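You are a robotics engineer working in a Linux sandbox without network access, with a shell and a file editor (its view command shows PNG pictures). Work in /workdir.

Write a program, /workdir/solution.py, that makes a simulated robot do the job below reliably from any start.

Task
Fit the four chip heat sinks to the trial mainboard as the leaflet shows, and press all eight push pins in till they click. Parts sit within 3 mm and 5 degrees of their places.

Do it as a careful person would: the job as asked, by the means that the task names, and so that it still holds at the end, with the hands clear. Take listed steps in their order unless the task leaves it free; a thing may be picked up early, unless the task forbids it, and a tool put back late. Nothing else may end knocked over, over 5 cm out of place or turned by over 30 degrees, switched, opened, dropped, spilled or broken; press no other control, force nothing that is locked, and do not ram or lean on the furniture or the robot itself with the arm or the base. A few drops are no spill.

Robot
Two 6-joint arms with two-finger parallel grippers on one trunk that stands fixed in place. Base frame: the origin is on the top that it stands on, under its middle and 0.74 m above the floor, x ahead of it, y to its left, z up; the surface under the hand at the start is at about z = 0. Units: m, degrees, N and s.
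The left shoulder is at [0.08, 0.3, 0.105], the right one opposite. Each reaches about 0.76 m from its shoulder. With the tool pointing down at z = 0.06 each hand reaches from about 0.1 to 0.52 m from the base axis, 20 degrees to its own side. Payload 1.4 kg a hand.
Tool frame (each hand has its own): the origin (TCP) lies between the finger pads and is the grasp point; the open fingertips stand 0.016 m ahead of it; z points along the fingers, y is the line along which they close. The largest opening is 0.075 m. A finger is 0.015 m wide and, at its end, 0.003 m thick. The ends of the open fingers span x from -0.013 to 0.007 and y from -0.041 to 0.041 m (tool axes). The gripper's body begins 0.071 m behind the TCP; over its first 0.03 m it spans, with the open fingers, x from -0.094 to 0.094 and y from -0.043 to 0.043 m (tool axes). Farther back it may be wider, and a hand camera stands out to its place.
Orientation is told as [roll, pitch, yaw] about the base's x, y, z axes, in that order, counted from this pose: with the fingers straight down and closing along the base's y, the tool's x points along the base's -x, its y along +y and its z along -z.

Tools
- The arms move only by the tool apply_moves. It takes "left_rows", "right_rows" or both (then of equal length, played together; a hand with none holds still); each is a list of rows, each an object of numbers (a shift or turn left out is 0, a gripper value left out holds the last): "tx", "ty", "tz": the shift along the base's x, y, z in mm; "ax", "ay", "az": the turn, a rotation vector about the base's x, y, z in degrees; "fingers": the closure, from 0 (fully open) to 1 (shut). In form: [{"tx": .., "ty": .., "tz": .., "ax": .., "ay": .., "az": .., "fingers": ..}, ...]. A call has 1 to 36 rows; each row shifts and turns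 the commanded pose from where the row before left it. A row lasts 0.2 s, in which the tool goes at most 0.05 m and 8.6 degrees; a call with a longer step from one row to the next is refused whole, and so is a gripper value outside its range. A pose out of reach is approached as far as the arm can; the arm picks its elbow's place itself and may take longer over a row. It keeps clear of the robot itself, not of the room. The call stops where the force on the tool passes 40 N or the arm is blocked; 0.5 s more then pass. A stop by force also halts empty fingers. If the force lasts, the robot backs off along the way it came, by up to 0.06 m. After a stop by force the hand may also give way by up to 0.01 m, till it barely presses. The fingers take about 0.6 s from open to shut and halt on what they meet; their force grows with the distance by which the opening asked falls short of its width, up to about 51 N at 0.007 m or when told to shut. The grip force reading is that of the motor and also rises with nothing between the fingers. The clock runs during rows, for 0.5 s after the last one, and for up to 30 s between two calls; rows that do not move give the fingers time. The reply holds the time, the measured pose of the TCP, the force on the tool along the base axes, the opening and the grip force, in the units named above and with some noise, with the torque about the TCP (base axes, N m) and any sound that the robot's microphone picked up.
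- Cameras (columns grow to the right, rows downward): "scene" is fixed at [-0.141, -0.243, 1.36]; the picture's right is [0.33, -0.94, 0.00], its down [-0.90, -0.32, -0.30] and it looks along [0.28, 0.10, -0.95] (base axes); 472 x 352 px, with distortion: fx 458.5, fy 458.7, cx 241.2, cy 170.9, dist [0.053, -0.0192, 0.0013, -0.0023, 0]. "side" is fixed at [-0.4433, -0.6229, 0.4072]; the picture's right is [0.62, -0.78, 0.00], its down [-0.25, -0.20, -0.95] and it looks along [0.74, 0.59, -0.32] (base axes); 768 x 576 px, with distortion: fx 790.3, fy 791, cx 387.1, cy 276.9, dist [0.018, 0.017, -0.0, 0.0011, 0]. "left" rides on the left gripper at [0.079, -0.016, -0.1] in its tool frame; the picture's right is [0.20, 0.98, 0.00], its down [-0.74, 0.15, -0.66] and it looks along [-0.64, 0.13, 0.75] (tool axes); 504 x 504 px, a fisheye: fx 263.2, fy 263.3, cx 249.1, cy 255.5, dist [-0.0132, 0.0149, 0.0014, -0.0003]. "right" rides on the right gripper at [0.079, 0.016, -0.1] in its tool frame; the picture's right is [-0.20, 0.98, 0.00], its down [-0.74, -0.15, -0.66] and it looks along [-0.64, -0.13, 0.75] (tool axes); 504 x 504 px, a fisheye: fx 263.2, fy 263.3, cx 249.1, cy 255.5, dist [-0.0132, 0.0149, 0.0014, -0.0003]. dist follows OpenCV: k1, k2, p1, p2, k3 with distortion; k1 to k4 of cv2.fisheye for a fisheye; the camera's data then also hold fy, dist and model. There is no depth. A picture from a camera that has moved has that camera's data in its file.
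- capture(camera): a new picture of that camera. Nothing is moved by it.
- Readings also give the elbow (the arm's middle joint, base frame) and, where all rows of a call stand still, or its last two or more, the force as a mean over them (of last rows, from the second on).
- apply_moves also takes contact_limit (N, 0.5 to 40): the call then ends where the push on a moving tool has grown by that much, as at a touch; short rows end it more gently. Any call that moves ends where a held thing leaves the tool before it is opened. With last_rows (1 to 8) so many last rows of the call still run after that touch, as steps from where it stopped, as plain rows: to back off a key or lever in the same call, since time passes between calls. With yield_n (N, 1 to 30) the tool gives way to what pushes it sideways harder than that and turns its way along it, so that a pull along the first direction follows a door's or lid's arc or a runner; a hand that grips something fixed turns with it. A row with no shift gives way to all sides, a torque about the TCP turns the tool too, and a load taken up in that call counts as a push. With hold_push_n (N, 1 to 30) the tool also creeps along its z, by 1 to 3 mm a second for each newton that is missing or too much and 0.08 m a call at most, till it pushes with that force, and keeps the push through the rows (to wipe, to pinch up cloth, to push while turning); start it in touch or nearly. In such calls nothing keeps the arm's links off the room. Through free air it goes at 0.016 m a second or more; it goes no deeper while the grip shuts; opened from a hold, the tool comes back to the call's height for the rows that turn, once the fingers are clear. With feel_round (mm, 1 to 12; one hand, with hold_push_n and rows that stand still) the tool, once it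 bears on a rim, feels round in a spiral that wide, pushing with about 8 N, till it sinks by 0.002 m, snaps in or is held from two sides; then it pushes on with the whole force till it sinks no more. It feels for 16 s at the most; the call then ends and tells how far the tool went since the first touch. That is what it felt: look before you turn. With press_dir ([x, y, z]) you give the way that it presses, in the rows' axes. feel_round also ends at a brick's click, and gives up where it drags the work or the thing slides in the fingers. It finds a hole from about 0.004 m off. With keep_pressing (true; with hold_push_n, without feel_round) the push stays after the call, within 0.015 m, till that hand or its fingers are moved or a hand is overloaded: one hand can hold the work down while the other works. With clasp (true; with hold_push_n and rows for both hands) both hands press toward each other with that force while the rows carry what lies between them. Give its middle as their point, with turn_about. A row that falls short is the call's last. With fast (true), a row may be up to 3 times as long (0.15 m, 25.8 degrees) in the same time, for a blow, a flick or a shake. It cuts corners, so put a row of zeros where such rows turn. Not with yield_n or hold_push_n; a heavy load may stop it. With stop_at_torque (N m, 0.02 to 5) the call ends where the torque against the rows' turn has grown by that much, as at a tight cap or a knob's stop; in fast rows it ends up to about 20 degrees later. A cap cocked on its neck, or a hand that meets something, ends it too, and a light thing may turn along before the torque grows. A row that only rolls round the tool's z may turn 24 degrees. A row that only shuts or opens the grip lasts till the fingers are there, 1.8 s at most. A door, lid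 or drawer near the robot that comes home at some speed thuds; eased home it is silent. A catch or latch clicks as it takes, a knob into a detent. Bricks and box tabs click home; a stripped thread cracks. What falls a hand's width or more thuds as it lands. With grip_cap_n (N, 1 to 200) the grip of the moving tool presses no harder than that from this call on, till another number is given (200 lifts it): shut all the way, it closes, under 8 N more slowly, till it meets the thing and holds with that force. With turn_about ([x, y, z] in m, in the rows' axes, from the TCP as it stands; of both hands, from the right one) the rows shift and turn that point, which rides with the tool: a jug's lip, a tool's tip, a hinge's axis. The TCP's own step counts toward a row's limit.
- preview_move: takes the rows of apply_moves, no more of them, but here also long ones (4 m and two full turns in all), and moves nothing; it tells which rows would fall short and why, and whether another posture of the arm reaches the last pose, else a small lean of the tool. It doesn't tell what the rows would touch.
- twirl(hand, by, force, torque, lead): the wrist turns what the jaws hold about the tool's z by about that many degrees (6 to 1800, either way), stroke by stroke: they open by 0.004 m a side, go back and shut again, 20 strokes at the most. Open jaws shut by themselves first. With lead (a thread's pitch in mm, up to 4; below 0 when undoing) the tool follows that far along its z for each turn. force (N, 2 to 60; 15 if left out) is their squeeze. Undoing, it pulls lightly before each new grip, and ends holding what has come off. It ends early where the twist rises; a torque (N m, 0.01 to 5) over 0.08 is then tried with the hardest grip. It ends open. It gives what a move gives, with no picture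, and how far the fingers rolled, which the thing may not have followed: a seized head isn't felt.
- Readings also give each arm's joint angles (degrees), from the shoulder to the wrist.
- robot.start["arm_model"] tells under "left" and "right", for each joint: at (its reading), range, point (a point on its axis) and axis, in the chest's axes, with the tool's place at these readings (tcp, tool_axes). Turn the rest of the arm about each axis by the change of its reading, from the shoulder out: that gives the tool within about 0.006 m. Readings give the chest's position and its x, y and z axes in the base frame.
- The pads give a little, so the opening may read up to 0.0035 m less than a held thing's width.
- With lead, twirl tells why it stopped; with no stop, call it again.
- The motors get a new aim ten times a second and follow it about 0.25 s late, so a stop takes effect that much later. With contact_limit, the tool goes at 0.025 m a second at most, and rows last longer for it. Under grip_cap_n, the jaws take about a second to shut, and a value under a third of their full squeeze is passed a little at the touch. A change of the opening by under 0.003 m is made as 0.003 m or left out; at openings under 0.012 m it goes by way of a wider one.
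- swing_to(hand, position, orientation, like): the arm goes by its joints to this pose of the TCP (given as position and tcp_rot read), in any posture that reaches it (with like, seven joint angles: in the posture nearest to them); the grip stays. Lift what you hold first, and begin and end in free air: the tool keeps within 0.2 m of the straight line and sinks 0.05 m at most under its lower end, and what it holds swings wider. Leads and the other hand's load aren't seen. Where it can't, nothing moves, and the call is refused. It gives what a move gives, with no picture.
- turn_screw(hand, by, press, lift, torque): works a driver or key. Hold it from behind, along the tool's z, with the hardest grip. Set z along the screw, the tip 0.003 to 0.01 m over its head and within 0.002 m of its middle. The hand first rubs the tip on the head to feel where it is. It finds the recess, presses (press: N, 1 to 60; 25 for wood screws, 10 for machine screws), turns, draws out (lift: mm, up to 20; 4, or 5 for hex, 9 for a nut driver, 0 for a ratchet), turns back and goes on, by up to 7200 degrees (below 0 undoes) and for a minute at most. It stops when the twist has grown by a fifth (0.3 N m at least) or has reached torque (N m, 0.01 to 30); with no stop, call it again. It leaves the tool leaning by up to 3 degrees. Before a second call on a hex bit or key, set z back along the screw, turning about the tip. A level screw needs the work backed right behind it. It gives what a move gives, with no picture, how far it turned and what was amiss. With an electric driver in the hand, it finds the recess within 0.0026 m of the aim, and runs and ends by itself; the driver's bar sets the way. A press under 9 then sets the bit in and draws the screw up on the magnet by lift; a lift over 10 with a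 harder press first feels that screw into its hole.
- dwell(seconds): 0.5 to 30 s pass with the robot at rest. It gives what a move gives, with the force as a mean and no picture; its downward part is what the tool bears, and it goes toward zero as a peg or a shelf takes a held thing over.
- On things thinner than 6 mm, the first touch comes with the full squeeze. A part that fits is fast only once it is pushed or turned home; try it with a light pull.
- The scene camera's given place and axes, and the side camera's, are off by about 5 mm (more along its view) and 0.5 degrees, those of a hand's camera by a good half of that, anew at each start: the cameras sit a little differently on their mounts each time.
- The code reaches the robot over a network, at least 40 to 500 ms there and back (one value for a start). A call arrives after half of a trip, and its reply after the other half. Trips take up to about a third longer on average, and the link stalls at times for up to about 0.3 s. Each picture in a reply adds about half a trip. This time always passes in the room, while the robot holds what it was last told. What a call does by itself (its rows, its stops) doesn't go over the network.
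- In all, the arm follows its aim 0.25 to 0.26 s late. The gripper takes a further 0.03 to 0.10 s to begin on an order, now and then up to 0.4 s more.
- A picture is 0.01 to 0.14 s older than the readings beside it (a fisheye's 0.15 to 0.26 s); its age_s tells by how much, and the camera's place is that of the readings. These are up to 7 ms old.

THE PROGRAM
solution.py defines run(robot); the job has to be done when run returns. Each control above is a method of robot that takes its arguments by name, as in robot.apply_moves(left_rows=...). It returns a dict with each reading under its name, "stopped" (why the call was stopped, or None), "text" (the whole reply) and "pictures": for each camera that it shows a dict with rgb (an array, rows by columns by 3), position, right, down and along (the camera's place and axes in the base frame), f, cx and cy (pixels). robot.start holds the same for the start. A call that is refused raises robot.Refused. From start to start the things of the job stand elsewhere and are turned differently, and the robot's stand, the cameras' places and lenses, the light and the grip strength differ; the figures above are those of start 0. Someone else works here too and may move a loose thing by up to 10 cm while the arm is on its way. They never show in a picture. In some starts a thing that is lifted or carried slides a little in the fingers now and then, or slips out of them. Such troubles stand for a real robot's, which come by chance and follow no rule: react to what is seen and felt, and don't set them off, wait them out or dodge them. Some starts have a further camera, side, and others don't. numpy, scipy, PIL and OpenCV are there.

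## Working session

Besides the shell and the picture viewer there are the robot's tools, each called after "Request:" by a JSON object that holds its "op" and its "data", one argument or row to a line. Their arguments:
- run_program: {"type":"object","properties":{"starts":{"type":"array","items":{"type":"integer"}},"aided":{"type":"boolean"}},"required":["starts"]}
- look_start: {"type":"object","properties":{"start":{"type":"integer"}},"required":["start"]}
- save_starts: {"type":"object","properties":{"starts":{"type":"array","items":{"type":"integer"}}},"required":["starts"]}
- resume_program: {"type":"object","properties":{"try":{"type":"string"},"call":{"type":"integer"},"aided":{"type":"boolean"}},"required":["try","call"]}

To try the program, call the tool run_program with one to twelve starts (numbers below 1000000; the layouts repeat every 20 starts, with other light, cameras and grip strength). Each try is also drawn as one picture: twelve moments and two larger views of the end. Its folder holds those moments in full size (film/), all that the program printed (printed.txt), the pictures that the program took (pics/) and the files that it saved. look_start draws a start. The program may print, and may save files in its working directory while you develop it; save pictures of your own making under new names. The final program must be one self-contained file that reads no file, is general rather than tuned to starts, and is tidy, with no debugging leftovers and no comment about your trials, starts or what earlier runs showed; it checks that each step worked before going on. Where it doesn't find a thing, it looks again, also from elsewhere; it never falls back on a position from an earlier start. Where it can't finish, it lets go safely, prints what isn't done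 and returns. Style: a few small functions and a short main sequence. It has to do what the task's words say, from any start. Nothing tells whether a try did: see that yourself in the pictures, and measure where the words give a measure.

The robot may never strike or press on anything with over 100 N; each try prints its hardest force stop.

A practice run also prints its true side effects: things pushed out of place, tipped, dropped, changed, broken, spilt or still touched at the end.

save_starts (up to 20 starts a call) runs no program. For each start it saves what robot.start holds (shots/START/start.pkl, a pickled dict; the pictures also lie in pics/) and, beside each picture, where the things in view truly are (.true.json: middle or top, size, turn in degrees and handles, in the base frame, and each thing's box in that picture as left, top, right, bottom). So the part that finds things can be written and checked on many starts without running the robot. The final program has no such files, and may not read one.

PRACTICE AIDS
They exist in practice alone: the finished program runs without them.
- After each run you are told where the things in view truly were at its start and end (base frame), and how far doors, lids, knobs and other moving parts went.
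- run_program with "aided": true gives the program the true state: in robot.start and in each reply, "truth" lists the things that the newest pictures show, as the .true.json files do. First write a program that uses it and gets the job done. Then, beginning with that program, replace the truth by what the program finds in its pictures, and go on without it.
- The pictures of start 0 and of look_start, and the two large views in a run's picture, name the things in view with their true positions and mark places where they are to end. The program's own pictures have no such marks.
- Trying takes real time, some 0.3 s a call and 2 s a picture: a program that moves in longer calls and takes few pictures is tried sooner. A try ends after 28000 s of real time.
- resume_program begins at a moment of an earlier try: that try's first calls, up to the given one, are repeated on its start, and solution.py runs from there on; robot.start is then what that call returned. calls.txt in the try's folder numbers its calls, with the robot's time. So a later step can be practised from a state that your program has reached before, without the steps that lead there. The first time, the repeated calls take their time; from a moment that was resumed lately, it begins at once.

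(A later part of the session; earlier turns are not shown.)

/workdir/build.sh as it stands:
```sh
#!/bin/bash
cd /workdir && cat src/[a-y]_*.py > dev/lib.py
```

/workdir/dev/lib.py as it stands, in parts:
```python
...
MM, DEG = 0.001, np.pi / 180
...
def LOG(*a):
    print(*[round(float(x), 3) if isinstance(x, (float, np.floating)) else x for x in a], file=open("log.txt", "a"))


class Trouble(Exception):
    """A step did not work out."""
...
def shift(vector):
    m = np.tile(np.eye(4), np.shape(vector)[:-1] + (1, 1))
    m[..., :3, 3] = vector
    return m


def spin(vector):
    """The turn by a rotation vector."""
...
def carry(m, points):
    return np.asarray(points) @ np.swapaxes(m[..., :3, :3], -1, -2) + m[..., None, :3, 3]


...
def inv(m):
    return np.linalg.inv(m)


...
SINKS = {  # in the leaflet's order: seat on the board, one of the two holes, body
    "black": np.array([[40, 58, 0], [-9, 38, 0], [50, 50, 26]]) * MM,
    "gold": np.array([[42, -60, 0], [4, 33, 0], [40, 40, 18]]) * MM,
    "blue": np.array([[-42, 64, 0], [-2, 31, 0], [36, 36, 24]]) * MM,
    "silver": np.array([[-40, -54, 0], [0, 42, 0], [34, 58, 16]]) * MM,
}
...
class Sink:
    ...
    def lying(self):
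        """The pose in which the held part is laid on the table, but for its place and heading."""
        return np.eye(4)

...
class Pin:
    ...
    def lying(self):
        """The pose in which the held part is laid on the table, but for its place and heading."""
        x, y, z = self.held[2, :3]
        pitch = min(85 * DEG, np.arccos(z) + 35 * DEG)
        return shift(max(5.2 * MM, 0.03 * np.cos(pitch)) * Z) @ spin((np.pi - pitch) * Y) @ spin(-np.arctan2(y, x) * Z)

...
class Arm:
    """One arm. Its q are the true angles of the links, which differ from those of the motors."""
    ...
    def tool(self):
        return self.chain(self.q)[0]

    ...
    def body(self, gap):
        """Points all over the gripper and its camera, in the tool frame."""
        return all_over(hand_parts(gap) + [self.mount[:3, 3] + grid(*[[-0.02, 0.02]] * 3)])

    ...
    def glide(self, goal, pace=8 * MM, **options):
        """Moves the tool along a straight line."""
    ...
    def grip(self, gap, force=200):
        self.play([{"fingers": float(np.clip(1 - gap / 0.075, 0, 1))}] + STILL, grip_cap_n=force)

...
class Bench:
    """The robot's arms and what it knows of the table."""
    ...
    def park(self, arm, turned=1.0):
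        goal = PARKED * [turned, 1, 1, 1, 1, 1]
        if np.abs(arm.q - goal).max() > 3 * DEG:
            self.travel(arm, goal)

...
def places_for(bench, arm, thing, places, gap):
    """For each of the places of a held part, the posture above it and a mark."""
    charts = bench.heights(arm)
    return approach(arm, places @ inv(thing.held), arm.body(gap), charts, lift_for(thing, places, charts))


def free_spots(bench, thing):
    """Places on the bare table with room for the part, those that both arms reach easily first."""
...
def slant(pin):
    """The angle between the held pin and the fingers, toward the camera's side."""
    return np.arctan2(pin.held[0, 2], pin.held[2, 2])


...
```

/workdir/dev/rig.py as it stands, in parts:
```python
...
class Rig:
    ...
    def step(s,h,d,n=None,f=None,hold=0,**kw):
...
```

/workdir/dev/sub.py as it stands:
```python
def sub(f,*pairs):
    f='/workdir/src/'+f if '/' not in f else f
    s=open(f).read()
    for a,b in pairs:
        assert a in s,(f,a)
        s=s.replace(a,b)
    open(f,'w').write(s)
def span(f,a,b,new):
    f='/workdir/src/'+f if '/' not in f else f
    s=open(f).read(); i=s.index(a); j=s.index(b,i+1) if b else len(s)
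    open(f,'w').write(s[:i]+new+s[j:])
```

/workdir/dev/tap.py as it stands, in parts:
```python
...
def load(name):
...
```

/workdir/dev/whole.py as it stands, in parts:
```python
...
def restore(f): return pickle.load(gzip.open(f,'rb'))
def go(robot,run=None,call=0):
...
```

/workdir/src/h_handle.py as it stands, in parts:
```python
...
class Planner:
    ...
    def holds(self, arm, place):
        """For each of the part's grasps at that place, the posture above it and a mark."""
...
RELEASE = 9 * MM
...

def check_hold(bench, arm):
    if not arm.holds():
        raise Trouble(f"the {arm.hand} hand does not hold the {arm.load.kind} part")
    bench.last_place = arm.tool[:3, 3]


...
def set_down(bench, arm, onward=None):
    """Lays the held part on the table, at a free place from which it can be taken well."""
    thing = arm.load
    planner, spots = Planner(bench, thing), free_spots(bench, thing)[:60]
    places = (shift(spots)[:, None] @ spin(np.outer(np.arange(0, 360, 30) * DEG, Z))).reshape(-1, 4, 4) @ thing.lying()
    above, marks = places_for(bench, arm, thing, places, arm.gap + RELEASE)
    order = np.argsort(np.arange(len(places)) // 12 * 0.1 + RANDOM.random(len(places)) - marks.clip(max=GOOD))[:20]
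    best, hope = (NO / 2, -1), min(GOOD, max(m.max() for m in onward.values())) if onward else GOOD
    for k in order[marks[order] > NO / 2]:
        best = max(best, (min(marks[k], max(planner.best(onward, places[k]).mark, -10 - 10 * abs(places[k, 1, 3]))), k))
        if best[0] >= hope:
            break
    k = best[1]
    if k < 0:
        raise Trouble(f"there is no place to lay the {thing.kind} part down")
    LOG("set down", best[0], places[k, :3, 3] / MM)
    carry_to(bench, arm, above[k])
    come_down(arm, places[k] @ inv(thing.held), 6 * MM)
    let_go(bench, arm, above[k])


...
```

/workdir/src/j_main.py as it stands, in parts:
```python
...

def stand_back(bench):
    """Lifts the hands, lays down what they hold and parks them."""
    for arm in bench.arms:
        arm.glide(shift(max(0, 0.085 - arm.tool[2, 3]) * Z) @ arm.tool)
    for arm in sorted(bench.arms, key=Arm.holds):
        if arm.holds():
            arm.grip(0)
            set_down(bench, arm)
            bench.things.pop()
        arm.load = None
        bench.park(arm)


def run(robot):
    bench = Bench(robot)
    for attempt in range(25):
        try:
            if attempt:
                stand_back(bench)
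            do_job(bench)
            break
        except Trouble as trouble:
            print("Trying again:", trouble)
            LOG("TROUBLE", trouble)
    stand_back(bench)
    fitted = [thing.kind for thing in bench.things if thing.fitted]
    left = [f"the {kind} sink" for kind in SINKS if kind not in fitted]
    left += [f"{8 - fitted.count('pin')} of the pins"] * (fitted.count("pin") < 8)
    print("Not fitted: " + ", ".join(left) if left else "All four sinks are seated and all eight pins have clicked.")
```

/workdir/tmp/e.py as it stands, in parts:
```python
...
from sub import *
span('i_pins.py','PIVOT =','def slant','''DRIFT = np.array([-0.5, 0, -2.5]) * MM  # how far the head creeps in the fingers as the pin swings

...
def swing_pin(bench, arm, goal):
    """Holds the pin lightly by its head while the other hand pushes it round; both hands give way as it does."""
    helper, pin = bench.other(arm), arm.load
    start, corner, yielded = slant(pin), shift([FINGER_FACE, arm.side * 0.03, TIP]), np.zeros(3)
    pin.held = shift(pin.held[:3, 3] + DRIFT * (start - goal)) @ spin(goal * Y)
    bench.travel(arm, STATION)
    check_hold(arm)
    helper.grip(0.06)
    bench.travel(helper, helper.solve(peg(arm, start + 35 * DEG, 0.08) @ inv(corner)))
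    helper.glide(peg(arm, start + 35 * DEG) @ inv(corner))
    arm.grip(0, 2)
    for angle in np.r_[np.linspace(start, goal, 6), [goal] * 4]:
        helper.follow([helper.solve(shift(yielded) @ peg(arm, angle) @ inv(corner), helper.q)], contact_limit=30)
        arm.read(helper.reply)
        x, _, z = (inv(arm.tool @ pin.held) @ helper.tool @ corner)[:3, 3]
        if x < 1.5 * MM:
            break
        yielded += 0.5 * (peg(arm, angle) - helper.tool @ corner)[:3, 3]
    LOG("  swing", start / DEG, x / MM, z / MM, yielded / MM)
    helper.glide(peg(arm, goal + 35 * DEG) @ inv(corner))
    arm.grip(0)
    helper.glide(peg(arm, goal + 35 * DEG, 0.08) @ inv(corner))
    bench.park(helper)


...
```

```bash
cd /workdir; python dev/cl.py 041_start0; grep -n "press\|lined" runs/041_start0/log.txt | head -40
```

```text
[clear_board 378]
[fit_pin 378]
 pick pin r #355 m2.7 @263,-212,6 s0.97/0.90 h9:-2.0,11.1 sw85 ih1.00 P25°(-1.1,9.2)
  ins m1.6 @49,20 e88 |5.5 2.8 -2.1/11N*
[fit_pin 419]
 pick pin r #355 m2.7 @147,-84,9 s0.94/0.86 d-0.2,-0.5,-1.5 h9:-2.7,8.5 sw85 ih1.00 P25°(-2.3,7.5)
  ins m1.6 @-44,95 e82 |8.9 5.0 -0.1/12N*
[fit_pin 456]
 pick pin r #355 m2.7 @173,-428,7 s1.00/0.86 h9:-1.5,11.2 sw85 ih1.00 P30°(-0.7,10.2)
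  ins m2.6 @-40,33 e107 |5.9 3.8 2.0/13N -2.2/16N*
[fit_pin 502]
 pick pin r #355 m2.7 @100,69,6 s0.94/0.32 h9:-2.9,9.9 sw85 ih1.00 P31°(-1.6,10.1)
  ins m3.6 @38,-93 e103 |10.5 |6.1 4.1 2.5/12N -2.2/15N*
[fit_pin 547]
 pick pin l #355 m2.7 @101,-107,5 s0.97/0.36 h9:-2.8,11.3 sw85 ih0.94 P22°(-0.9,11.4)
  ins m3.6 @46,-27 e43 |8.5 3.3 -2.4/12N*
[fit_pin 588]
 pick pin r #397 m2.5 @307,-415,6 s1.00/0.78 h8:-1.4,12.0 sw100 ih1.00 P23°(-0.2,10.9)
  ins m3.3 @-40,-12 e95 |8.7 4.6 3.5/14N -0.8/16N*
[fit_pin 633]
 pick pin r #397 m2.1 @483,-196,5 s1.00/0.85 h8:-2.1,12.1 sw100 ih1.00 P30°(-0.8,11.2)
  ins m3.7 @-40,-96 e121 |6.0 4.1 -0.5/11N*
[stand_back 672]
17:  lined True [ 0.21  0.09 15.13]
18:  press [-0.05 -0.39  5.45] [2.3, 1.4, 6.7] 0 [-0.38  0.51  0.23]
19:  press [-1.56 -0.28  2.83] [1.6, 1.9, 9.6] 0 [-0.28  0.62  0.19]
20:  press [-2.69 -0.46 -2.09] [1.5, 0.8, 11.3] 1 [-0.26  0.87  0.21]
32:  lined True [ 0.08  0.38 14.74]
33:  press [-0.68  0.53  8.92] [0.3, 2.7, 4.3] 0 [0.17 0.32 0.3 ]
34:  press [-2.22  0.63  5.03] [-0.8, -1.6, 8.9] 0 [0.1  0.56 0.11]
35:  press [-3.4   0.28 -0.08] [0.1, 0.3, 12.4] 1 [-0.18  1.02  0.13]
47:  lined True [ 0.11 -0.27 14.16]
48:  press [-0.82 -0.01  5.86] [0.4, 0.6, 5.6] 0 [-0.45  0.46  0.08]
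49:  press [-1.67 -0.37  3.77] [0.6, 1.6, 9.8] 0 [-0.28  0.47  0.28]
50:  press [-3.03 -1.21  1.97] [-1.1, -0.5, 12.6] 0 [-0.32  0.73  0.25]
51:  press [-4.36 -1.94 -2.24] [-0.6, -0.4, 15.5] 1 [-0.4   1.08  0.01]
63:  lined True [ 0.14  0.07 14.12]
64:  press [ 1.8   0.7  10.53] [2.3, -0.5, 7.8] 0 [ 0.2  -0.52  0.01]
65:  lined True [ 0.07 -0.09 13.42]
66:  press [-0.04  0.74  6.11] [1.2, 0.2, 6.0] 0 [ 0.12 -0.17 -0.01]
67:  press [-0.52 -0.01  4.14] [2.0, 1.5, 9.2] 0 [ 0.03 -0.13 -0.07]
68:  press [-1.54 -0.71  2.54] [-0.5, -0.2, 12.1] 0 [-0.16  0.09  0.01]
69:  press [-2.41 -1.31 -2.16] [1.3, 0.0, 15.2] 1 [-0.37  0.46  0.11]
81:  lined True [ 0.05 -0.18 14.16]
82:  press [-0.19  0.06  8.49] [0.5, 0.0, 2.6] 0 [-0.34 -0.27  0.04]
83:  press [-0.68  0.5   3.34] [1.8, -1.0, 9.2] 0 [ 0.06 -0.22 -0.03]
84:  press [-1.05  1.5  -2.42] [1.5, -1.2, 11.9] 1 [ 0.46  0.06 -0.04]
96:  lined True [-0.34  0.11 14.51]
97:  press [0.09 1.1  8.66] [2.9, 1.9, 4.8] 0 [ 0.25  0.04 -0.13]
98:  press [-1.07  1.01  4.6 ] [0.6, -0.3, 9.7] 0 [ 0.35  0.27 -0.01]
99:  press [-1.39  1.5   3.47] [1.0, -1.1, 13.8] 0 [0.36 0.42 0.01]
100:  press [-1.98  1.51 -0.85] [-0.3, -1.6, 15.8] 1 [ 0.33  0.62 -0.16]
112:  lined True [ 0.07 -0.42 13.61]
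113:  press [ 0.06 -0.95  5.99] [1.4, 1.4, 6.5] 0 [-0.26  0.25 -0.03]
114:  press [-0.88 -1.35  4.1 ] [1.4, -1.7, 10.9] 0 [-0.42  0.26 -0.12]
115:  press [-2.15 -2.49 -0.47] [-1.3, 0.5, 11.1] 1 [-0.57  0.11  0.32]
```

```bash
cd /workdir && ls shots | tr '\n' ' '; ls runs/036_start7/*.gz | tr '\n' ' '; python dev/cl.py 036_start7 0 660 | cut -c1-260 | head -60; cat > dev/t11.py <<'E'
from whole import *
b=restore('/workdir/runs/036_start7/ck_648.gz')
for a in b.arms:
    print(a.hand,a.load,a.gap,a.q/DEG)
    if a.load:
        t=a.load; print(t.held, slant(t)/DEG); print(t.lying()); 
        spots=free_spots(b,t)[:60]; print(len(spots))
        places=(shift(spots)[:, None] @ spin(np.outer(np.arange(0, 360, 30) * DEG, Z))).reshape(-1, 4, 4) @ t.lying()
        ab,m=places_for(b,a,t,places,a.gap+RELEASE); print(m.max(),(m>NO).sum())
        print(places[0]@inv(t.held))
E
cd dev && python t11.py
```

```text
0 1 10 11 12 13 14 15 16 17 18 19 2 3 4 5 6 7 8 9 runs/036_start7/ck_108.gz runs/036_start7/ck_134.gz runs/036_start7/ck_161.gz runs/036_start7/ck_186.gz runs/036_start7/ck_277.gz runs/036_start7/ck_280.gz runs/036_start7/ck_290.gz runs/036_start7/ck_315.gz runs/036_start7/ck_648.gz runs/036_start7/ck_651.gz runs/036_start7/ck_654.gz runs/036_start7/ck_657.gz runs/036_start7/ck_660.gz runs/036_start7/ck_663.gz runs/036_start7/ck_666.gz runs/036_start7/ck_669.gz runs/036_start7/ck_672.gz runs/036_start7/ck_675.gz runs/036_start7/ck_678.gz runs/036_start7/ck_681.gz runs/036_start7/ck_684.gz runs/036_start7/ck_687.gz runs/036_start7/ck_690.gz runs/036_start7/ck_693.gz runs/036_start7/ck_696.gz runs/036_start7/ck_699.gz runs/036_start7/ck_702.gz runs/036_start7/ck_705.gz runs/036_start7/ck_708.gz runs/036_start7/ck_711.gz runs/036_start7/ck_714.gz runs/036_start7/ck_717.gz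 
rms 0.681 10
rms 0.741 20 Fpin:0.86 Fpin:0.85 Fpin:0.83 Fpin:0.82 Fpin:0.82 Fpin:0.81 Fpin:0.78 Fpin:0.67 Fblack:0.64 Fgold:0.72 Fblue:0.38 Fsilver:0.57
[clear_board 108]
 pick pin r #149 m2.2 @330,-48,5 s0.55/0.66 moved-2,3 h8:-1.8,14.1 SET m3.6 @100,70
 pick black l #25 m3.5 @372,300,-0 s0.76/0.67 h49:-0.8,21.4 seat m3.3 ih0.79(1.3,-0.3,-1°) |L-0.8 ok0.60(1.5,-0.5,0.1,2°)
 pick gold l #57 m3.2 @273,455,0 s0.90/0.84 h39:1.3,21.4 seat m3.3 ih0.80(-0.5,-0.3,-1°) |L-0.5 ok0.80(0.3,-0.5,0.5,1°)
 pick blue l #49 m2.8 @169,265,-3 s0.68/0.75 h35:-3.0,22.1 SET m2.9 @135,-0 d0.0,-0.3,3.4
 pick blue l #41 m2.9 @135,-0,3 s0.86/0.62 h35:0.9,20.9 seat m2.6 ih0.61(-0.3,3.1,6°) |L1.7 ih0.83(0.1,0.1,-9°) |L0.9 ok0.74(0.6,0.2,-0.0,4°)
 pick blue l #43 m2.7 @268,168,13 s0.80/0.78 h35:1.9,20.9 seat m2.6 ih0.81(0.1,-1.2,-3°) |L1.0 ok0.70(0.8,-0.2,0.0,1°)
 pick silver l #23 m3.7 @291,322,1 s0.00/0.02 moved3,6
TROUBLE the silver part is no longer where it was
[stand_back 280]
search ['silver'] [0.29 0.32 0. ] Fsilver:0.42
[clear_board 290]
 pick silver l #23 m3.7 @344,326,2 s0.84/0.56 h33:1.9,19.7 seat m3.3 ih0.68(-1.0,-1.9,1°) |L0.7 ok0.85(-0.1,-0.0,1.3,1°)
[fit_pin 315]
 pick pin l #355 m2.7 @180,159,6 s0.97/0.88 h8:-1.8,10.7 sw85 P27°(-0.4,11.0)
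  ins m2.6 @31,96 e125 |7.1 4.9 3.8/15N~5 2.2/17N~7 t-7.8 |8.6 |8.6 6.4/11N |10.5 |10.1 |(1.0,-0.5)9.1 |8.5 3.6 P85°(0.7,9.2) sw85 P31°(1.7,7.4)
  ins m2.6 @31,96 e105 board!0.31 |8.8 board!0.28 t-2.5 board!0.33 |(0.3,-1.1)14.2 board!0.31 |8.8 board!0.33 |14.0 board!0.32 |7.4 6.3/14N 5.5/16N 4.4/19N 3.5/24N~4 1.5/26N~5 board!0.30 |(0.5,-1.9)9.4 board!0.34 |(1.1,-0.4)9.8 P31°(5.2,3.2)
  ins m3.3 @31,96 e106 board!0.31 |7.9 6.4/11N 5.2/16N 4.1/20N~4 2.9/22N 1.1/26N~4 board!0.24 t-8.2 board!0.31 |(1.2,-0.6)13.2 board!0.29 |(0.9,0.3)13.3 board!0.31 |(1.4,-0.1)13.2/12N board!0.31 |13.0 board!0.29 |7.5 6.4/12N 4.7/17N -6.0/12N board!0.25 |-3.2 -
TROUBLE the pin does not go in
[stand_back 648]
TROUBLE there is no place to lay the pin part down
[stand_back 651]
TROUBLE there is no place to lay the pin part down
[stand_back 654]
TROUBLE there is no place to lay the pin part down
[stand_back 657]
TROUBLE there is no place to lay the pin part down
left <lib.Pin object at 0x7f47d4b24830> 0.0086 [ 29.84   8.84 109.1   71.1  121.62 106.36]
[[ 0.85 -0.01  0.52  0.01]
 [-0.    1.    0.01 -0.  ]
 [-0.52 -0.01  0.85 -0.  ]
 [ 0.    0.    0.    1.  ]] 31.40575089091201
[[ 0.4   0.01  0.92  0.  ]
 [ 0.02 -1.    0.    0.  ]
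 [ 0.92  0.02 -0.4   0.01]
 [ 0.    0.    0.    1.  ]]
59
-99.0 0
[[ 0.82  0.02  0.57  0.13]
 [ 0.02 -1.    0.   -0.  ]
 [ 0.57  0.01 -0.82  0.01]
 [ 0.    0.    0.    1.  ]]
right None 0.0597 [-75.14   0.04  86.73  75.54  89.9   -0.32]
```

```bash
cd /workdir && python - <<'E'
import sys; sys.path.insert(0,'dev')
from sub import *
sub('h_handle.py',
("""    places = (shift(spots)[:, None] @ spin(np.outer(np.arange(0, 360, 30) * DEG, Z))).reshape(-1, 4, 4) @ thing.lying()
""","""    sunk = min(0, carry(thing.lying() @ inv(thing.held), arm.body(arm.gap + RELEASE))[:, 2].min())
    places = (shift(spots - sunk * Z)[:, None] @ spin(np.outer(np.arange(0, 360, 30) * DEG, Z))).reshape(-1, 4, 4) @ thing.lying()
"""),
("""        raise Trouble(f"the {arm.hand} hand does not hold the {arm.load.kind} part")
    bench.last_place = arm.tool[:3, 3]
""","""        raise Trouble(f"the {arm.hand} hand does not hold the {arm.load.kind} part")
"""),
("def check_hold(bench, arm):","def check_hold(arm):"),("check_hold(bench, arm)","check_hold(arm)"))
sub('i_pins.py',("check_hold(bench, arm)","check_hold(arm)"))
span('j_main.py','def stand_back',None,'''def stand_back(bench):
    """Lifts the hands, lays down what they hold and parks them."""
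    for arm in bench.arms:
        if arm.load:
            bench.last_place = arm.tool[:3, 3]
        arm.glide(shift(max(0, 0.085 - arm.tool[2, 3]) * Z) @ arm.tool)
    for arm in sorted(bench.arms, key=Arm.holds):
        if arm.holds():
            arm.grip(0)
            set_down(bench, arm)
            bench.last_place = bench.things.pop().place[:3, 3]
        arm.load = None
        bench.park(arm)


def attempt(step, bench):
    """Tells whether the step went through."""
    try:
        step(bench)
        return True
    except (Trouble, bench.robot.Refused) as trouble:
        print("Trouble:", trouble)
        LOG("TROUBLE", trouble)
        return False


def run(robot):
    bench = Bench(robot)
    for _ in range(8):
        done = attempt(do_job, bench)
        if not any(attempt(stand_back, bench) for _ in range(3)) or done:
            break
    fitted = [thing.kind for thing in bench.things if thing.fitted]
    left = [f"the {kind} sink" for kind in SINKS if kind not in fitted]
    left += [f"{8 - fitted.count('pin')} of the pins"] * (fitted.count("pin") < 8)
    print("Not fitted: " + ", ".join(left) if left else "All four sinks are seated and all eight pins have clicked.")
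''')
E
./build.sh; cat > solution.py <<'E'
import sys; sys.path.insert(0,'/workdir/dev')
import whole
def run(robot): whole.go(robot)
E
cp solution.py dev/sol_whole.py; python -c "
import sys; sys.path.insert(0,'dev'); import lib"; du -sh runs/036_start0 runs/041_start0
```

```text
65M	runs/036_start0
13M	runs/041_start0
```

Request:
{"op": "run_program", "data": {
  "starts": [21,23,24,25,26,27],
  "aided": true
}}

```text
start 21: the program ran to its end; ended at 1343 s after 699 calls; force stops 0; side effects: none; picture: runs/042_start21/film.png
truly, at the start (base frame, m): chip heat sink middle [0.493, 0.402, 0.013], turned 66.0 degrees; chip heat sink middle [0.287, 0.311, 0.009], turned -8.0 degrees; chip heat sink middle [0.215, 0.424, 0.012], turned 17.0 degrees; chip heat sink middle [0.226, 0.054, 0.008], turned -105.0 degrees; push pin middle [0.275, -0.144, 0.004], turned 26.0 degrees; push pin middle [0.201, -0.29, 0.004], turned 23.0 degrees; push pin middle [0.281, -0.295, 0.004], turned 120.0 degrees; push pin middle [0.478, -0.213, 0.004], turned -106.0 degrees; push pin middle [0.334, -0.124, 0.004], turned -58.0 degrees; push pin middle [0.185, -0.051, 0.004], turned -146.0 degrees; push pin middle [0.156, -0.169, 0.004], turned -4.0 degrees; push pin middle [0.434, -0.106, 0.004], turned 158.0 degrees; carton middle [0.48, -0.455, 0.045], turned 0.0 degrees; trial mainboard leaflet middle [0.596, 0.077, 0.133], turned -87.0 degrees; carton middle [0.48, 0.575, 0.045], turned 0.0 degrees
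truly, at the end (base frame, m): chip heat sink middle [0.4, 0.108, 0.026], turned 90.0 degrees; chip heat sink middle [0.402, -0.01, 0.022], turned -90.0 degrees; chip heat sink middle [0.318, 0.114, 0.025], turned -90.0 degrees; chip heat sink middle [0.32, -0.004, 0.021], turned -90.0 degrees; push pin middle [0.316, 0.145, 0.021], turned 75.0 degrees; push pin middle [0.32, 0.083, 0.021], turned -166.0 degrees; push pin middle [0.32, -0.046, 0.021], turned -165.0 degrees; push pin middle [0.398, -0.043, 0.021], turned -44.0 degrees; push pin middle [0.391, 0.146, 0.021], turned -172.0 degrees; push pin middle [0.409, 0.07, 0.021], turned -157.0 degrees; push pin middle [0.406, 0.023, 0.021], turned 141.0 degrees; push pin middle [0.32, 0.038, 0.021], turned 135.0 degrees; carton middle [0.48, 0.575, 0.045], turned 0.0 degrees; carton middle [0.48, -0.455, 0.045], turned 0.0 degrees; carton middle [0.48, 0.805, 0.045], turned 0.0 degrees
0 troubles; All four sinks are seated and all eight pins have clicked.

start 23: the program ran to its end; ended at 1189 s after 546 calls; force stops 2, the hardest at 40 N; side effects: none; picture: runs/042_start23/film.png
truly, at the start (base frame, m): chip heat sink middle [0.152, -0.056, 0.013], turned 92.0 degrees; chip heat sink middle [0.329, 0.072, 0.009], turned 19.0 degrees; chip heat sink middle [0.31, 0.209, 0.012], turned -163.0 degrees; chip heat sink middle [0.172, 0.107, 0.008], turned 49.0 degrees; push pin middle [0.145, -0.315, 0.004], turned -17.0 degrees; push pin middle [0.341, -0.267, 0.004], turned 100.0 degrees; push pin middle [0.439, -0.276, 0.004], turned 4.0 degrees; push pin middle [0.343, -0.11, 0.015], turned -36.0 degrees; push pin middle [0.359, -0.325, 0.004], turned -175.0 degrees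; push pin middle [0.132, -0.198, 0.004], turned -152.0 degrees; push pin middle [0.165, -0.409, 0.004], turned -67.0 degrees; push pin middle [0.16, -0.242, 0.004], turned -105.0 degrees; carton middle [0.43, 0.425, 0.045], turned 0.0 degrees; trial mainboard leaflet middle [0.576, -0.072, 0.133], turned -92.0 degrees; carton middle [0.43, -0.605, 0.045], turned 0.0 degrees; carton middle [0.43, 0.655, 0.045], turned 0.0 degrees
truly, at the end (base frame, m): chip heat sink middle [0.35, -0.042, 0.026], turned 90.0 degrees; chip heat sink middle [0.352, -0.16, 0.022], turned 90.0 degrees; chip heat sink middle [0.268, -0.036, 0.025], turned -90.0 degrees; chip heat sink middle [0.27, -0.154, 0.021], turned 90.0 degrees; push pin middle [0.145, -0.315, 0.004], turned -17.0 degrees; push pin middle [0.359, -0.08, 0.021], turned -125.0 degrees; push pin middle [0.27, -0.067, 0.021], turned 172.0 degrees; push pin middle [0.13, 0.053, 0.004], turned -127.0 degrees; push pin middle [0.341, -0.004, 0.021], turned -134.0 degrees; push pin middle [0.266, -0.005, 0.021], turned 172.0 degrees; push pin middle [0.165, -0.409, 0.004], turned -67.0 degrees; push pin middle [0.16, -0.242, 0.004], turned -105.0 degrees; carton middle [0.43, 0.655, 0.045], turned 0.0 degrees; carton middle [0.431, 0.423, 0.045], turned 1.0 degrees; fin pack middle [0.235, 0.875, 0.01], turned -90.0 degrees; slide-on fan middle [0.418, 0.87, 0.042], turned -90.0 degrees
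7 troubles; Not fitted: 4 of the pins

start 24: the program ran to its end; ended at 582 s after 281 calls; force stops 0; side effects: none; picture: runs/042_start24/film.png
truly, at the start (base frame, m): chip heat sink middle [0.288, 0.386, 0.013], turned 11.0 degrees; chip heat sink middle [0.459, 0.434, 0.009], turned 40.0 degrees; chip heat sink middle [0.121, 0.43, 0.012], turned 137.0 degrees; chip heat sink middle [0.145, 0.236, 0.008], turned -101.0 degrees; push pin middle [0.299, -0.193, 0.005], turned -110.0 degrees; push pin middle [0.359, -0.085, 0.004], turned -16.0 degrees; push pin middle [0.118, -0.095, 0.004], turned -105.0 degrees; push pin middle [0.292, 0.012, 0.01], turned -97.0 degrees; push pin middle [0.432, 0.038, 0.004], turned -136.0 degrees; push pin middle [0.129, 0.103, 0.004], turned -31.0 degrees; push pin middle [0.099, 0.019, 0.004], turned -144.0 degrees; push pin middle [0.145, 0.033, 0.004], turned 53.0 degrees; carton middle [0.43, -0.355, 0.045], turned 0.0 degrees; trial mainboard leaflet middle [0.563, 0.06, 0.133], turned -91.0 degrees; carton middle [0.43, 0.675, 0.045], turned 0.0 degrees; carton middle [0.557, -0.45, 0.51], turned -90.0 degrees
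truly, at the end (base frame, m): chip heat sink middle [0.35, 0.208, 0.026], turned 90.0 degrees; chip heat sink middle [0.352, 0.09, 0.022], turned -90.0 degrees; chip heat sink middle [0.268, 0.214, 0.025], turned -90.0 degrees; chip heat sink middle [0.145, 0.236, 0.008], turned -101.0 degrees; push pin middle [0.299, -0.193, 0.005], turned -110.0 degrees; push pin middle [0.359, -0.085, 0.004], turned -16.0 degrees; push pin middle [0.118, -0.095, 0.004], turned -105.0 degrees; push pin middle [0.221, -0.038, 0.004], turned -104.0 degrees; push pin middle [0.432, 0.038, 0.004], turned -136.0 degrees; push pin middle [0.129, 0.103, 0.004], turned -31.0 degrees; push pin middle [0.099, 0.019, 0.004], turned -144.0 degrees; push pin middle [0.145, 0.033, 0.004], turned 53.0 degrees; carton middle [0.43, 0.675, 0.045], turned 0.0 degrees; carton middle [0.43, -0.355, 0.045], turned 0.0 degrees
8 troubles; Not fitted: the silver sink, 8 of the pins

start 25: the program ran to its end; ended at 398 s after 169 calls; force stops 0; side effects: none; picture: runs/042_start25/film.png
truly, at the start (base frame, m): chip heat sink middle [0.463, 0.314, 0.013], turned -93.0 degrees; chip heat sink middle [0.143, 0.298, 0.009], turned -86.0 degrees; chip heat sink middle [0.171, 0.19, 0.012], turned 5.0 degrees; chip heat sink middle [0.336, 0.291, 0.008], turned 175.0 degrees; push pin middle [0.192, 0.072, 0.004], turned -168.0 degrees; push pin middle [0.257, -0.114, 0.004], turned -158.0 degrees; push pin middle [0.491, -0.099, 0.004], turned -17.0 degrees; push pin middle [0.431, -0.159, 0.004], turned -86.0 degrees; push pin middle [0.46, 0.185, 0.011], turned 92.0 degrees; push pin middle [0.269, -0.178, 0.004], turned -64.0 degrees; push pin middle [0.138,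 -0.109, 0.004], turned 6.0 degrees; push pin middle [0.482, 0.012, 0.004], turned 98.0 degrees; carton middle [0.48, -0.405, 0.045], turned 0.0 degrees; trial mainboard leaflet middle [0.625, 0.194, 0.133], turned -91.0 degrees; carton middle [0.48, 0.625, 0.045], turned 0.0 degrees
truly, at the end (base frame, m): chip heat sink middle [0.4, 0.158, 0.026], turned 90.0 degrees; chip heat sink middle [0.143, 0.298, 0.009], turned -86.0 degrees; chip heat sink middle [0.171, 0.19, 0.012], turned 5.0 degrees; chip heat sink middle [0.336, 0.291, 0.008], turned 175.0 degrees; push pin middle [0.192, 0.072, 0.004], turned -168.0 degrees; push pin middle [0.257, -0.114, 0.004], turned -158.0 degrees; push pin middle [0.491, -0.099, 0.004], turned -17.0 degrees; push pin middle [0.431, -0.159, 0.004], turned -86.0 degrees; push pin middle [0.094, -0.04, 0.004], turned -46.0 degrees; push pin middle [0.269, -0.178, 0.004], turned -64.0 degrees; push pin middle [0.138, -0.109, 0.004], turned 6.0 degrees; push pin middle [0.482, 0.012, 0.004], turned 98.0 degrees; carton middle [0.48, 0.625, 0.045], turned 0.0 degrees; carton middle [0.48, -0.405, 0.045], turned 0.0 degrees
8 troubles; Not fitted: the gold sink, the blue sink, the silver sink, 8 of the pins

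start 26: the program ran to its end; ended at 942 s after 359 calls; force stops 0; side effects: none; picture: runs/042_start26/film.png
truly, at the start (base frame, m): chip heat sink middle [0.123, 0.435, 0.013], turned 131.0 degrees; chip heat sink middle [0.353, 0.571, 0.009], turned -85.0 degrees; chip heat sink middle [0.277, 0.459, 0.012], turned 117.0 degrees; chip heat sink middle [0.185, 0.226, 0.008], turned -111.0 degrees; push pin middle [0.117, -0.025, 0.004], turned 28.0 degrees; push pin middle [0.179, 0.001, 0.004], turned 158.0 degrees; push pin middle [0.563, 0.073, 0.004], turned -10.0 degrees; push pin middle [0.244, 0.176, 0.004], turned -23.0 degrees; push pin middle [0.439, -0.09, 0.004], turned 158.0 degrees; push pin middle [0.357, 0.075, 0.005], turned 41.0 degrees; push pin middle [0.252, 0.04, 0.004], turned 26.0 degrees; push pin middle [0.381, 0.013, 0.004], turned 80.0 degrees; carton middle [0.48, -0.255, 0.045], turned 0.0 degrees; trial mainboard leaflet middle [0.587, 0.364, 0.133], turned -80.0 degrees; carton middle [0.607, -0.35, 0.51], turned -90.0 degrees
truly, at the end (base frame, m): chip heat sink middle [0.123, 0.434, 0.013], turned 130.0 degrees; chip heat sink middle [0.353, 0.571, 0.009], turned -85.0 degrees; chip heat sink middle [0.277, 0.459, 0.012], turned 117.0 degrees; chip heat sink middle [0.185, 0.226, 0.008], turned -111.0 degrees; push pin middle [0.117, -0.025, 0.004], turned 28.0 degrees; push pin middle [0.179, 0.001, 0.004], turned 158.0 degrees; push pin middle [0.563, 0.073, 0.004], turned -10.0 degrees; push pin middle [0.244, 0.176, 0.004], turned -23.0 degrees; push pin middle [0.439, -0.09, 0.004], turned 158.0 degrees; push pin middle [0.357, 0.075, 0.005], turned 41.0 degrees; push pin middle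 [0.252, 0.04, 0.004], turned 26.0 degrees; carton middle [0.48, 0.775, 0.045], turned 0.0 degrees
8 troubles; Not fitted: the black sink, the gold sink, the blue sink, the silver sink, 8 of the pins

start 27: the program ran to its end; ended at 1652 s after 680 calls; force stops 0; side effects: none; picture: runs/042_start27/film.png
truly, at the start (base frame, m): chip heat sink middle [0.372, 0.296, 0.013], turned 70.0 degrees; chip heat sink middle [0.273, 0.45, 0.009], turned 172.0 degrees; chip heat sink middle [0.17, 0.261, 0.012], turned 58.0 degrees; chip heat sink middle [0.292, 0.318, 0.008], turned 79.0 degrees; push pin middle [0.403, 0.094, 0.011], turned 161.0 degrees; push pin middle [0.171, 0.152, 0.004], turned 125.0 degrees; push pin middle [0.149, -0.248, 0.004], turned -107.0 degrees; push pin middle [0.324, -0.044, 0.007], turned -114.0 degrees; push pin middle [0.361, -0.285, 0.004], turned -43.0 degrees; push pin middle [0.147, -0.076, 0.004], turned -88.0 degrees; push pin middle [0.387, -0.143, 0.004], turned -127.0 degrees; push pin middle [0.114, -0.146, 0.004], turned -133.0 degrees; carton middle [0.43, -0.405, 0.045], turned 0.0 degrees; trial mainboard leaflet middle [0.55, 0.062, 0.133], turned -87.0 degrees; carton middle [0.43, 0.625, 0.045], turned 0.0 degrees
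truly, at the end (base frame, m): chip heat sink middle [0.35, 0.158, 0.026], turned -90.0 degrees; chip heat sink middle [0.352, 0.04, 0.022], turned 90.0 degrees; chip heat sink middle [0.238, -0.099, 0.023], turned 32.0 degrees; chip heat sink middle [0.292, 0.318, 0.008], turned 79.0 degrees; push pin middle [0.403, 0.094, 0.011], turned 161.0 degrees; push pin middle [0.171, 0.152, 0.004], turned 125.0 degrees; push pin middle [0.149, -0.248, 0.004], turned -107.0 degrees; push pin middle [0.114, 0.066, 0.004], turned -107.0 degrees; push pin middle [0.361, -0.285, 0.004], turned -43.0 degrees; push pin middle [0.147, -0.076, 0.004], turned -88.0 degrees; push pin middle [0.387, -0.143, 0.004], turned -127.0 degrees; push pin middle [0.114, -0.146, 0.004], turned -133.0 degrees; carton middle [0.43, 0.625, 0.045], turned 0.0 degrees; carton middle [0.43, -0.405, 0.045], turned 0.0 degrees
8 troubles; Not fitted: the blue sink, the silver sink, 8 of the pins
```

```bash
cd /workdir; for s in 21 23 24 25; do echo "=== $s"; python dev/cl.py 042_start$s | cut -c1-230 | awk '!/^\[(stand_back|clear_board)/' | uniq | head -42; done
```

```text
=== 21

rms 0.564 10
rms 0.659 20 Fpin:0.90 Fpin:0.88 Fpin:0.88 Fpin:0.87 Fpin:0.87 Fpin:0.86 Fpin:0.82 Fpin:0.80 Fblack:0.63 Fgold:0.69 Fblue:0.51 Fsilver:0.48
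 pick black l #41 m3.2 @490,407,-1 s0.88/0.94 d-3.2,1.5,-0.2 h49:-2.6,21.4 seat m3.3 ih0.82(-0.0,0.1,0°) |L-0.8 ok0.68(0.3,-0.1,-0.5,1°)
 pick gold l #57 m3.2 @284,314,1 s0.91/0.76 h39:-0.2,19.9 seat m3.3 ih0.73(-0.5,0.8,-1°) |L-1.4 ok0.84(-0.1,0.1,0.8,1°)
 pick blue l #9 m2.9 @211,427,1 s0.72/0.37 h35:-0.0,20.5 seat m2.6 ih0.84(-0.6,-1.2,-1°) |L0.4 ok0.71(0.6,-0.0,0.1,3°)
 pick silver l #23 m3.3 @225,56,2 s0.90/0.55 h33:-0.6,18.3 seat m3.6 ih0.75(-0.1,-1.0,0°) |L-0.8 ok0.79(-0.1,-0.4,0.9,1°)
[fit_pin 212]
 pick pin l #355 m1.8 @193,-43,7 s1.00/0.83 h9:-2.1,10.1 sw85 ih1.00 P31°(-1.4,9.2)
  ins m1.7 @49,20 e96 |5.7 3.6 -1.5/12N*
[fit_pin 256]
 pick pin l #313 m1.8 @340,-113,9 s1.00/0.89 h9:-1.7,10.2 sw70 ih1.00 P35°(-0.1,10.3)
  ins m2.6 @31,96 e120 |7.8 4.2 2.0/12N ih1.00(-0.3,-0.2,1°) P36°(-0.4,10.1)
  ins m2.6 @31,96 e121 |10.4 |5.7 4.2 2.0/13N -2.3/15N*
[fit_pin 325]
 pick pin l #349 m2.7 @265,-146,8 s0.94/0.81 h9:-2.6,11.2 sw85 ih1.00 P31°(-1.4,10.4)
  ins m2.6 @-44,95 e128 |8.1 5.4 3.5/14N 0.9/19N ih1.00(-0.6,-0.2,2°) P33°(-2.0,10.2)
  ins m2.6 @-44,95 e120 |6.6 4.7/12N 2.9/12N -0.4/15N*
[fit_pin 383]
 pick pin r #355 m2.7 @195,-281,5 s0.97/0.85 h9:-1.4,12.3 sw85 ih1.00 P24°(-0.5,11.4)
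  ins m2.6 @-40,33 e63 |10.4 |7.5~4 4.0 2.7/13N -1.8/17N*
[fit_pin 431]
 pick pin r #355 m3.3 @146,-166,7 s0.94/0.77 h8:-1.7,11.8 sw85 ih1.00 P28°(-0.7,11.1)
  ins m3.3 @46,-27 e56 |11.0 |11.1 |8.9~6 4.9 4.1/12N -0.4/17N*
[fit_pin 501]
 pick pin r #397 m1.7 @482,-200,5 s0.94/0.81 h9:-0.7,12.4 sw100 ih1.00 P23°(-1.4,8.4)
  ins m2.6 @38,-93 e78 |7.8 4.3 3.4/11N -1.4/16N*
[fit_pin 550]
 pick pin r #61 m3.5 @287,-303,5 s0.84/0.58 moved-1,4 d-2.2,-0.4,2.3 h8:-2.9,13.2 SET m3.3 @100,70 d-0.8,-2.0,-0.1
 pick pin r #355 m3.3 @99,67,5 s1.00/0.34 moved-4,3 d0.9,1.1,1.9 h9:-2.1,12.7 sw85 ih0.94 P25°(-0.6,11.6)
  ins m3.7 @-40,-96 e100 |8.7 5.0 3.3/11N -1.2/15N*
[fit_pin 631]
 pick pin l #443 m1.9 @444,-108,5 s1.00/0.67 d-1.0,2.6,0.7 h9:-2.7,14.9 SET m3.3 @135,-35
 pick pin l #355 m3.3 @136,-34,6 s0.97/0.45 h9:-1.2,11.1 sw85 ih1.00 P30°(-0.1,10.0)
  ins m3.3 @-40,-12 e114 |6.4 4.0 1.9/12N -1.7/15N*
=== 23

rms 0.563 10
rms 0.691 20 Fpin:0.93 Fpin:0.90 Fpin:0.89 Fpin:0.88 Fpin:0.82 Fpin:0.81 Fpin:0.76 Fblack:0.63 Fgold:0.65 Fblue:0.63
search ['pin', 'silver'] None Fpin:0.69
 pick pin l #99 m2.5 @334,-118,17 s1.00/0.94 h9:-2.4,12.4 SET m3.6 @135,70 d-0.0,-0.8,2.2
 pick black r #25 m3.5 @149,-57,0 s0.84/0.84 h49:0.8,19.2 seat m3.3 ih0.67(0.3,0.1,0°) |L-1.1 ok0.69(0.4,0.6,-0.3,1°)
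 pick gold r #57 m3.1 @327,72,-1 s0.94/0.80 d0.8,-0.4,-2.9 h39:0.8,17.3 seat m1.6 ih0.88(0.2,-0.3,-0°) |L-0.9 ok0.88(0.1,0.3,0.7,1°)
 pick blue l #43 m2.7 @306,210,0
TROUBLE the left arm was stopped on its way
search ['silver'] [ 0.33 0.07 -0. ]
search ['silver'] None
 pick blue l #43 m2.7 @306,210,0 s0.92/0.51 h35:2.7,20.8 seat m3.3 ih0.86(-0.2,-1.1,-0°) |L-1.0 ok0.66(0.3,-0.2,0.4,1°)
TROUBLE the silver sink is not on its chip
search ['silver'] [0.31 0.21 0. ]
TROUBLE the left arm was stopped on its way
search ['silver'] [0.31 0.21 0. ] Fsilver:0.38
 pick silver r #57 m3.5 @166,103,-2 s0.65/0.65 moved4,4 d0.7,-2.8,-0.6 h33:-0.9,20.6 seat m3.7 ih0.62(0.5,-0.9,1°) |L1.4 ok0.73(-0.2,-0.3,1.0,0°)
[fit_pin 358]
 pick pin r #355 m2.7 @368,-324,6 s1.00/0.90 d2.5,-0.3,1.5 h9:1.0,12.1 sw85 ih1.00 P28°(0.9,9.4)
  ins m2.6 @31,96 e94 board!0.41 |7.9 4.0 2.2 -2.6/16N*
[fit_pin 401]
 pick pin r #355 m1.8 @341,-277,5 s1.00/0.91 d2.5,0.5,-0.0 h9:-2.2,11.0 sw85 ih1.00 P22°(-2.3,9.1)
  ins m1.6 @49,20 e102 |7.9 3.9 2.1/13N -2.2/14N*
[fit_pin 450]
 pick pin r #313 m2.7 @435,-286,5 s1.00/0.90 d1.9,-0.4,1.1 h9:-2.6,11.8 sw70 ih1.00 P25°(-0.8,11.0)
  ins m2.6 @-40,33 e116 |8.3 4.5 -0.4*
[fit_pin 488]
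 pick pin r #313 m2.7 @137,-193,8 s0.97/0.80 h9:-2.6,9.8 sw69 ih1.00 P32°(-1.4,9.2)
  ins m2.6 @-44,95 e103 |6.7 5.7 4.4/16N 2.8/18N -2.0/21N*
[fit_pin 540]
 pick pin r #313 m2.7 @135,69,7 s0.27/0.23 moved-0,-13
TROUBLE the pin part is no longer where it was
TROUBLE the right arm cannot go straight there
=== 24

rms 0.728 10
rms 0.733 20 Fpin:0.90 Fpin:0.88 Fpin:0.84 Fpin:0.83 Fpin:0.83 Fpin:0.83 Fpin:0.82 Fpin:0.76 Fblack:0.75 Fgold:0.62 Fblue:0.56
search ['silver'] None Fsilver:0.49
 pick pin r #106 m0.7 @276,3,5 s1.00/0.57 d-1.3,-1.2,2.4 h8:-2.6,16.3 SET m3.6 @205,-35
 pick black l #57 m3.5 @278,385,0 s0.84/0.78 h49:-0.1,19.7 seat m3.7 ih0.82(-0.1,-0.1,-0°) |L-1.0 ok0.65(1.5,-0.6,1.0,4°)
 pick gold l #57 m3.2 @449,433,-0 s0.92/0.79 h39:1.4,20.9 seat m3.3 ih0.88(-0.1,1.3,-1°) |L-1.3 ok0.83(0.2,-0.2,0.7,1°)
 pick blue l #23 m1.8 @110,428,1 s0.77/0.50 d-0.3,-0.9,4.2
TROUBLE the fingers do not get down round the blue part
search ['blue'] [0.11 0.43 0. ] Fblue:0.64
 pick blue l #23 m1.8 @112,428,-0 s0.83/0.51 d-0.1,-0.9,3.3 h35:-0.3,23.7 seat m3.4 ih0.82(-0.3,0.2,-1°) |(-0.8,0.4)L-0.6 ok0.65(0.1,-0.4,0.2,1°)
TROUBLE the silver part cannot be taken where it lies
=== 25

rms 0.621 10
rms 0.683 20 Fpin:0.88 Fpin:0.86 Fpin:0.86 Fpin:0.84 Fpin:0.82 Fpin:0.82 Fpin:0.77 Fpin:0.77 Fblack:0.66 Fgold:0.76 Fblue:0.68 Fsilver:0.46
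 pick pin l #107 m2.7 @463,168,12 s0.88/0.76 h8:-2.8,14.9 SET m3.6 @100,-35
 pick black l #27 m3.4 @468,309,0 s0.89/0.65 h49:2.5,21.0 seat m3.7 ih0.79(-0.3,-0.0,-0°) |L-1.0 ok0.73(0.3,0.0,-0.0,1°)
TROUBLE the gold part cannot be taken where it lies
```

```bash
cd /workdir && for s in 26 27; do echo "=== $s"; python dev/cl.py 042_start$s | cut -c1-230 | awk '!/^\[(stand_back|clear_board)/' | uniq | head -30; done; grep -v "None \[\|capture" runs/042_start23/tap.txt | cut -c1-330 | head; tail -5 runs/042_start23/tap.txt | cut -c1-250
```

```text
=== 26

rms 0.544 10
rms 0.568 20 Fpin:0.89 Fpin:0.86 Fpin:0.84 Fpin:0.83 Fpin:0.82 Fpin:0.79 Fpin:0.61 Fblack:0.44 Fgold:0.73 Fblue:0.46
search ['pin', 'silver'] None Fpin:0.92
 pick black l #25 m3.5 @127,440,1 s0.81/0.64 d-0.1,-0.1,7.6
TROUBLE the fingers do not get down round the black part
search ['black', 'silver'] [0.13 0.44 0. ] Fblack:0.58
search ['silver'] None
 pick black l #25 m3.5 @127,440,1 s0.89/0.62 d0.3,0.1,5.8
TROUBLE the fingers do not get down round the black part
search ['black', 'silver'] [0.13 0.44 0. ] Fblack:0.70 Fsilver:0.42
 pick black l #25 m3.5 @127,439,2 s0.84/0.58 d-0.3,-2.0,8.3
TROUBLE the fingers do not get down round the black part
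search ['black'] [0.13 0.44 0. ] Fblack:0.65
 pick black l #25 m3.5 @127,440,3 s0.69/0.66 d-0.4,-1.9,7.8
TROUBLE the fingers do not get down round the black part
search ['black'] [0.13 0.44 0. ] Fblack:0.60
 pick black l #25 m3.5 @126,440,0 s0.73/0.66 d-0.9,-2.0,8.4
TROUBLE the fingers do not get down round the black part
search ['black'] [0.13 0.44 0. ] Fblack:0.60
 pick black l #25 m3.5 @127,440,2 s0.73/0.70 d-1.4,-3.3,11.8
TROUBLE the fingers do not get down round the black part
search ['black'] [0.13 0.44 0. ] Fblack:0.70
 pick black l #25 m3.5 @127,440,1 s0.82/0.65 d-1.2,-3.4,11.4
TROUBLE the fingers do not get down round the black part
search ['black'] [0.13 0.44 0. ] Fblack:0.63
 pick black l #25 m3.5 @127,439,2 s0.82/0.65 d-1.9,-3.8,15.1
TROUBLE the fingers do not get down round the black part
=== 27

rms 0.712 10
rms 0.7 20 Fpin:0.90 Fpin:0.89 Fpin:0.87 Fpin:0.85 Fpin:0.82 Fpin:0.81 Fpin:0.81 Fpin:0.72 Fgold:0.77 Fblue:0.56 Fsilver:0.51
search ['black'] None Fblack:0.80
 pick pin r #357 m2.7 @328,-53,7 s0.96/0.67 h9:-1.7,12.3 SET m3.6 @100,70
 pick black l #57 m3.5 @463,329,-0 s0.79/0.76 h49:1.1,21.1 seat m3.3 ih0.78(0.1,0.7,0°) |L-0.8 ok0.71(0.1,-0.1,-0.3,0°)
 pick gold l #57 m3.2 @272,448,1 s0.89/0.88 d-1.3,-1.0,-3.5 h39:-0.7,17.8 seat m2.6 ih0.82(0.2,0.1,-1°) |L-0.8 ok0.88(-0.2,0.0,0.4,0°)
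 pick blue l #49 m2.8 @168,259,-0 s0.85/0.80 d-1.8,-0.3,-0.4 h35:-4.3,20.4 SET m2.9 @240,-105 d-3.4,-1.7,16.4
 pick blue l #41 m2.9 @236,-106,18 s0.19/0.17 moved4,-1
TROUBLE the blue part is no longer where it was
search ['blue'] [ 0.24 -0.11 0.02]
search ['blue'] None
TROUBLE the blue sink is not on its chip
search ['blue'] [ 0.24 -0.11 0.02]
search ['blue'] None
TROUBLE the blue sink is not on its chip
search ['blue'] [ 0.24 -0.11 0.02]
search ['blue'] None
TROUBLE the blue sink is not on its chip
search ['blue'] [ 0.24 -0.11 0.02]
search ['blue'] None
TROUBLE the blue sink is not on its chip
search ['blue'] [ 0.24 -0.11 0.02]
search ['blue'] None
TROUBLE the blue sink is not on its chip
search ['blue'] [ 0.24 -0.11 0.02]
search ['blue'] None
TROUBLE the blue sink is not on its chip
search ['blue'] [ 0.24 -0.11 0.02]
search ['blue'] None
235 apply_moves {'left_rows': 24} stopped in row 17 (left hand): the force on the tool passed its limit at 40 N (the readings are from after the stop); the commanded pose is now the measured one [0.3385, 0.347, 0.1095] [-0.2, -0.5, 0.6] 0.0503 0.1 ['stops so far: 1, the hardest at 40 N', 'stopped in row 17 (left hand): the force
317 apply_moves {'left_rows': 15} stopped in row 13 (left hand): the force on the tool passed its limit at 40 N (the readings are from after the stop); the commanded pose is now the measured one [0.3672, 0.3341, 0.1079] [1.4, -0.1, 0.2] 0.015 0.0 ['stops so far: 2, the hardest at 40 N', 'stopped in row 13 (left hand): the force 
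542 apply_moves {'right_rows': 19} None [0.1358, 0.0713, 0.0505] [-0.2, -0.5, 1.2] 0.0197 0.0 ['stops so far: 2, the hardest at 40 N']
543 capture {'camera': 'right'} None None None None None 
544 apply_moves {'left_rows': 3} None [0.1372, 0.5886, 0.1971] [0.3, 0.7, 2.2] 0.0602 0.1 ['stops so far: 2, the hardest at 40 N']
545 apply_moves {'left_rows': 3} None [0.1367, 0.587, 0.195] [1.7, 1.9, 1.8] 0.0602 0.1 ['stops so far: 2, the hardest at 40 N']
546 apply_moves {'left_rows': 3} None [0.1357, 0.586, 0.193] [0.3, 1.9, 1.0] 0.0602 0.1 ['stops so far: 2, the hardest at 40 N']
```

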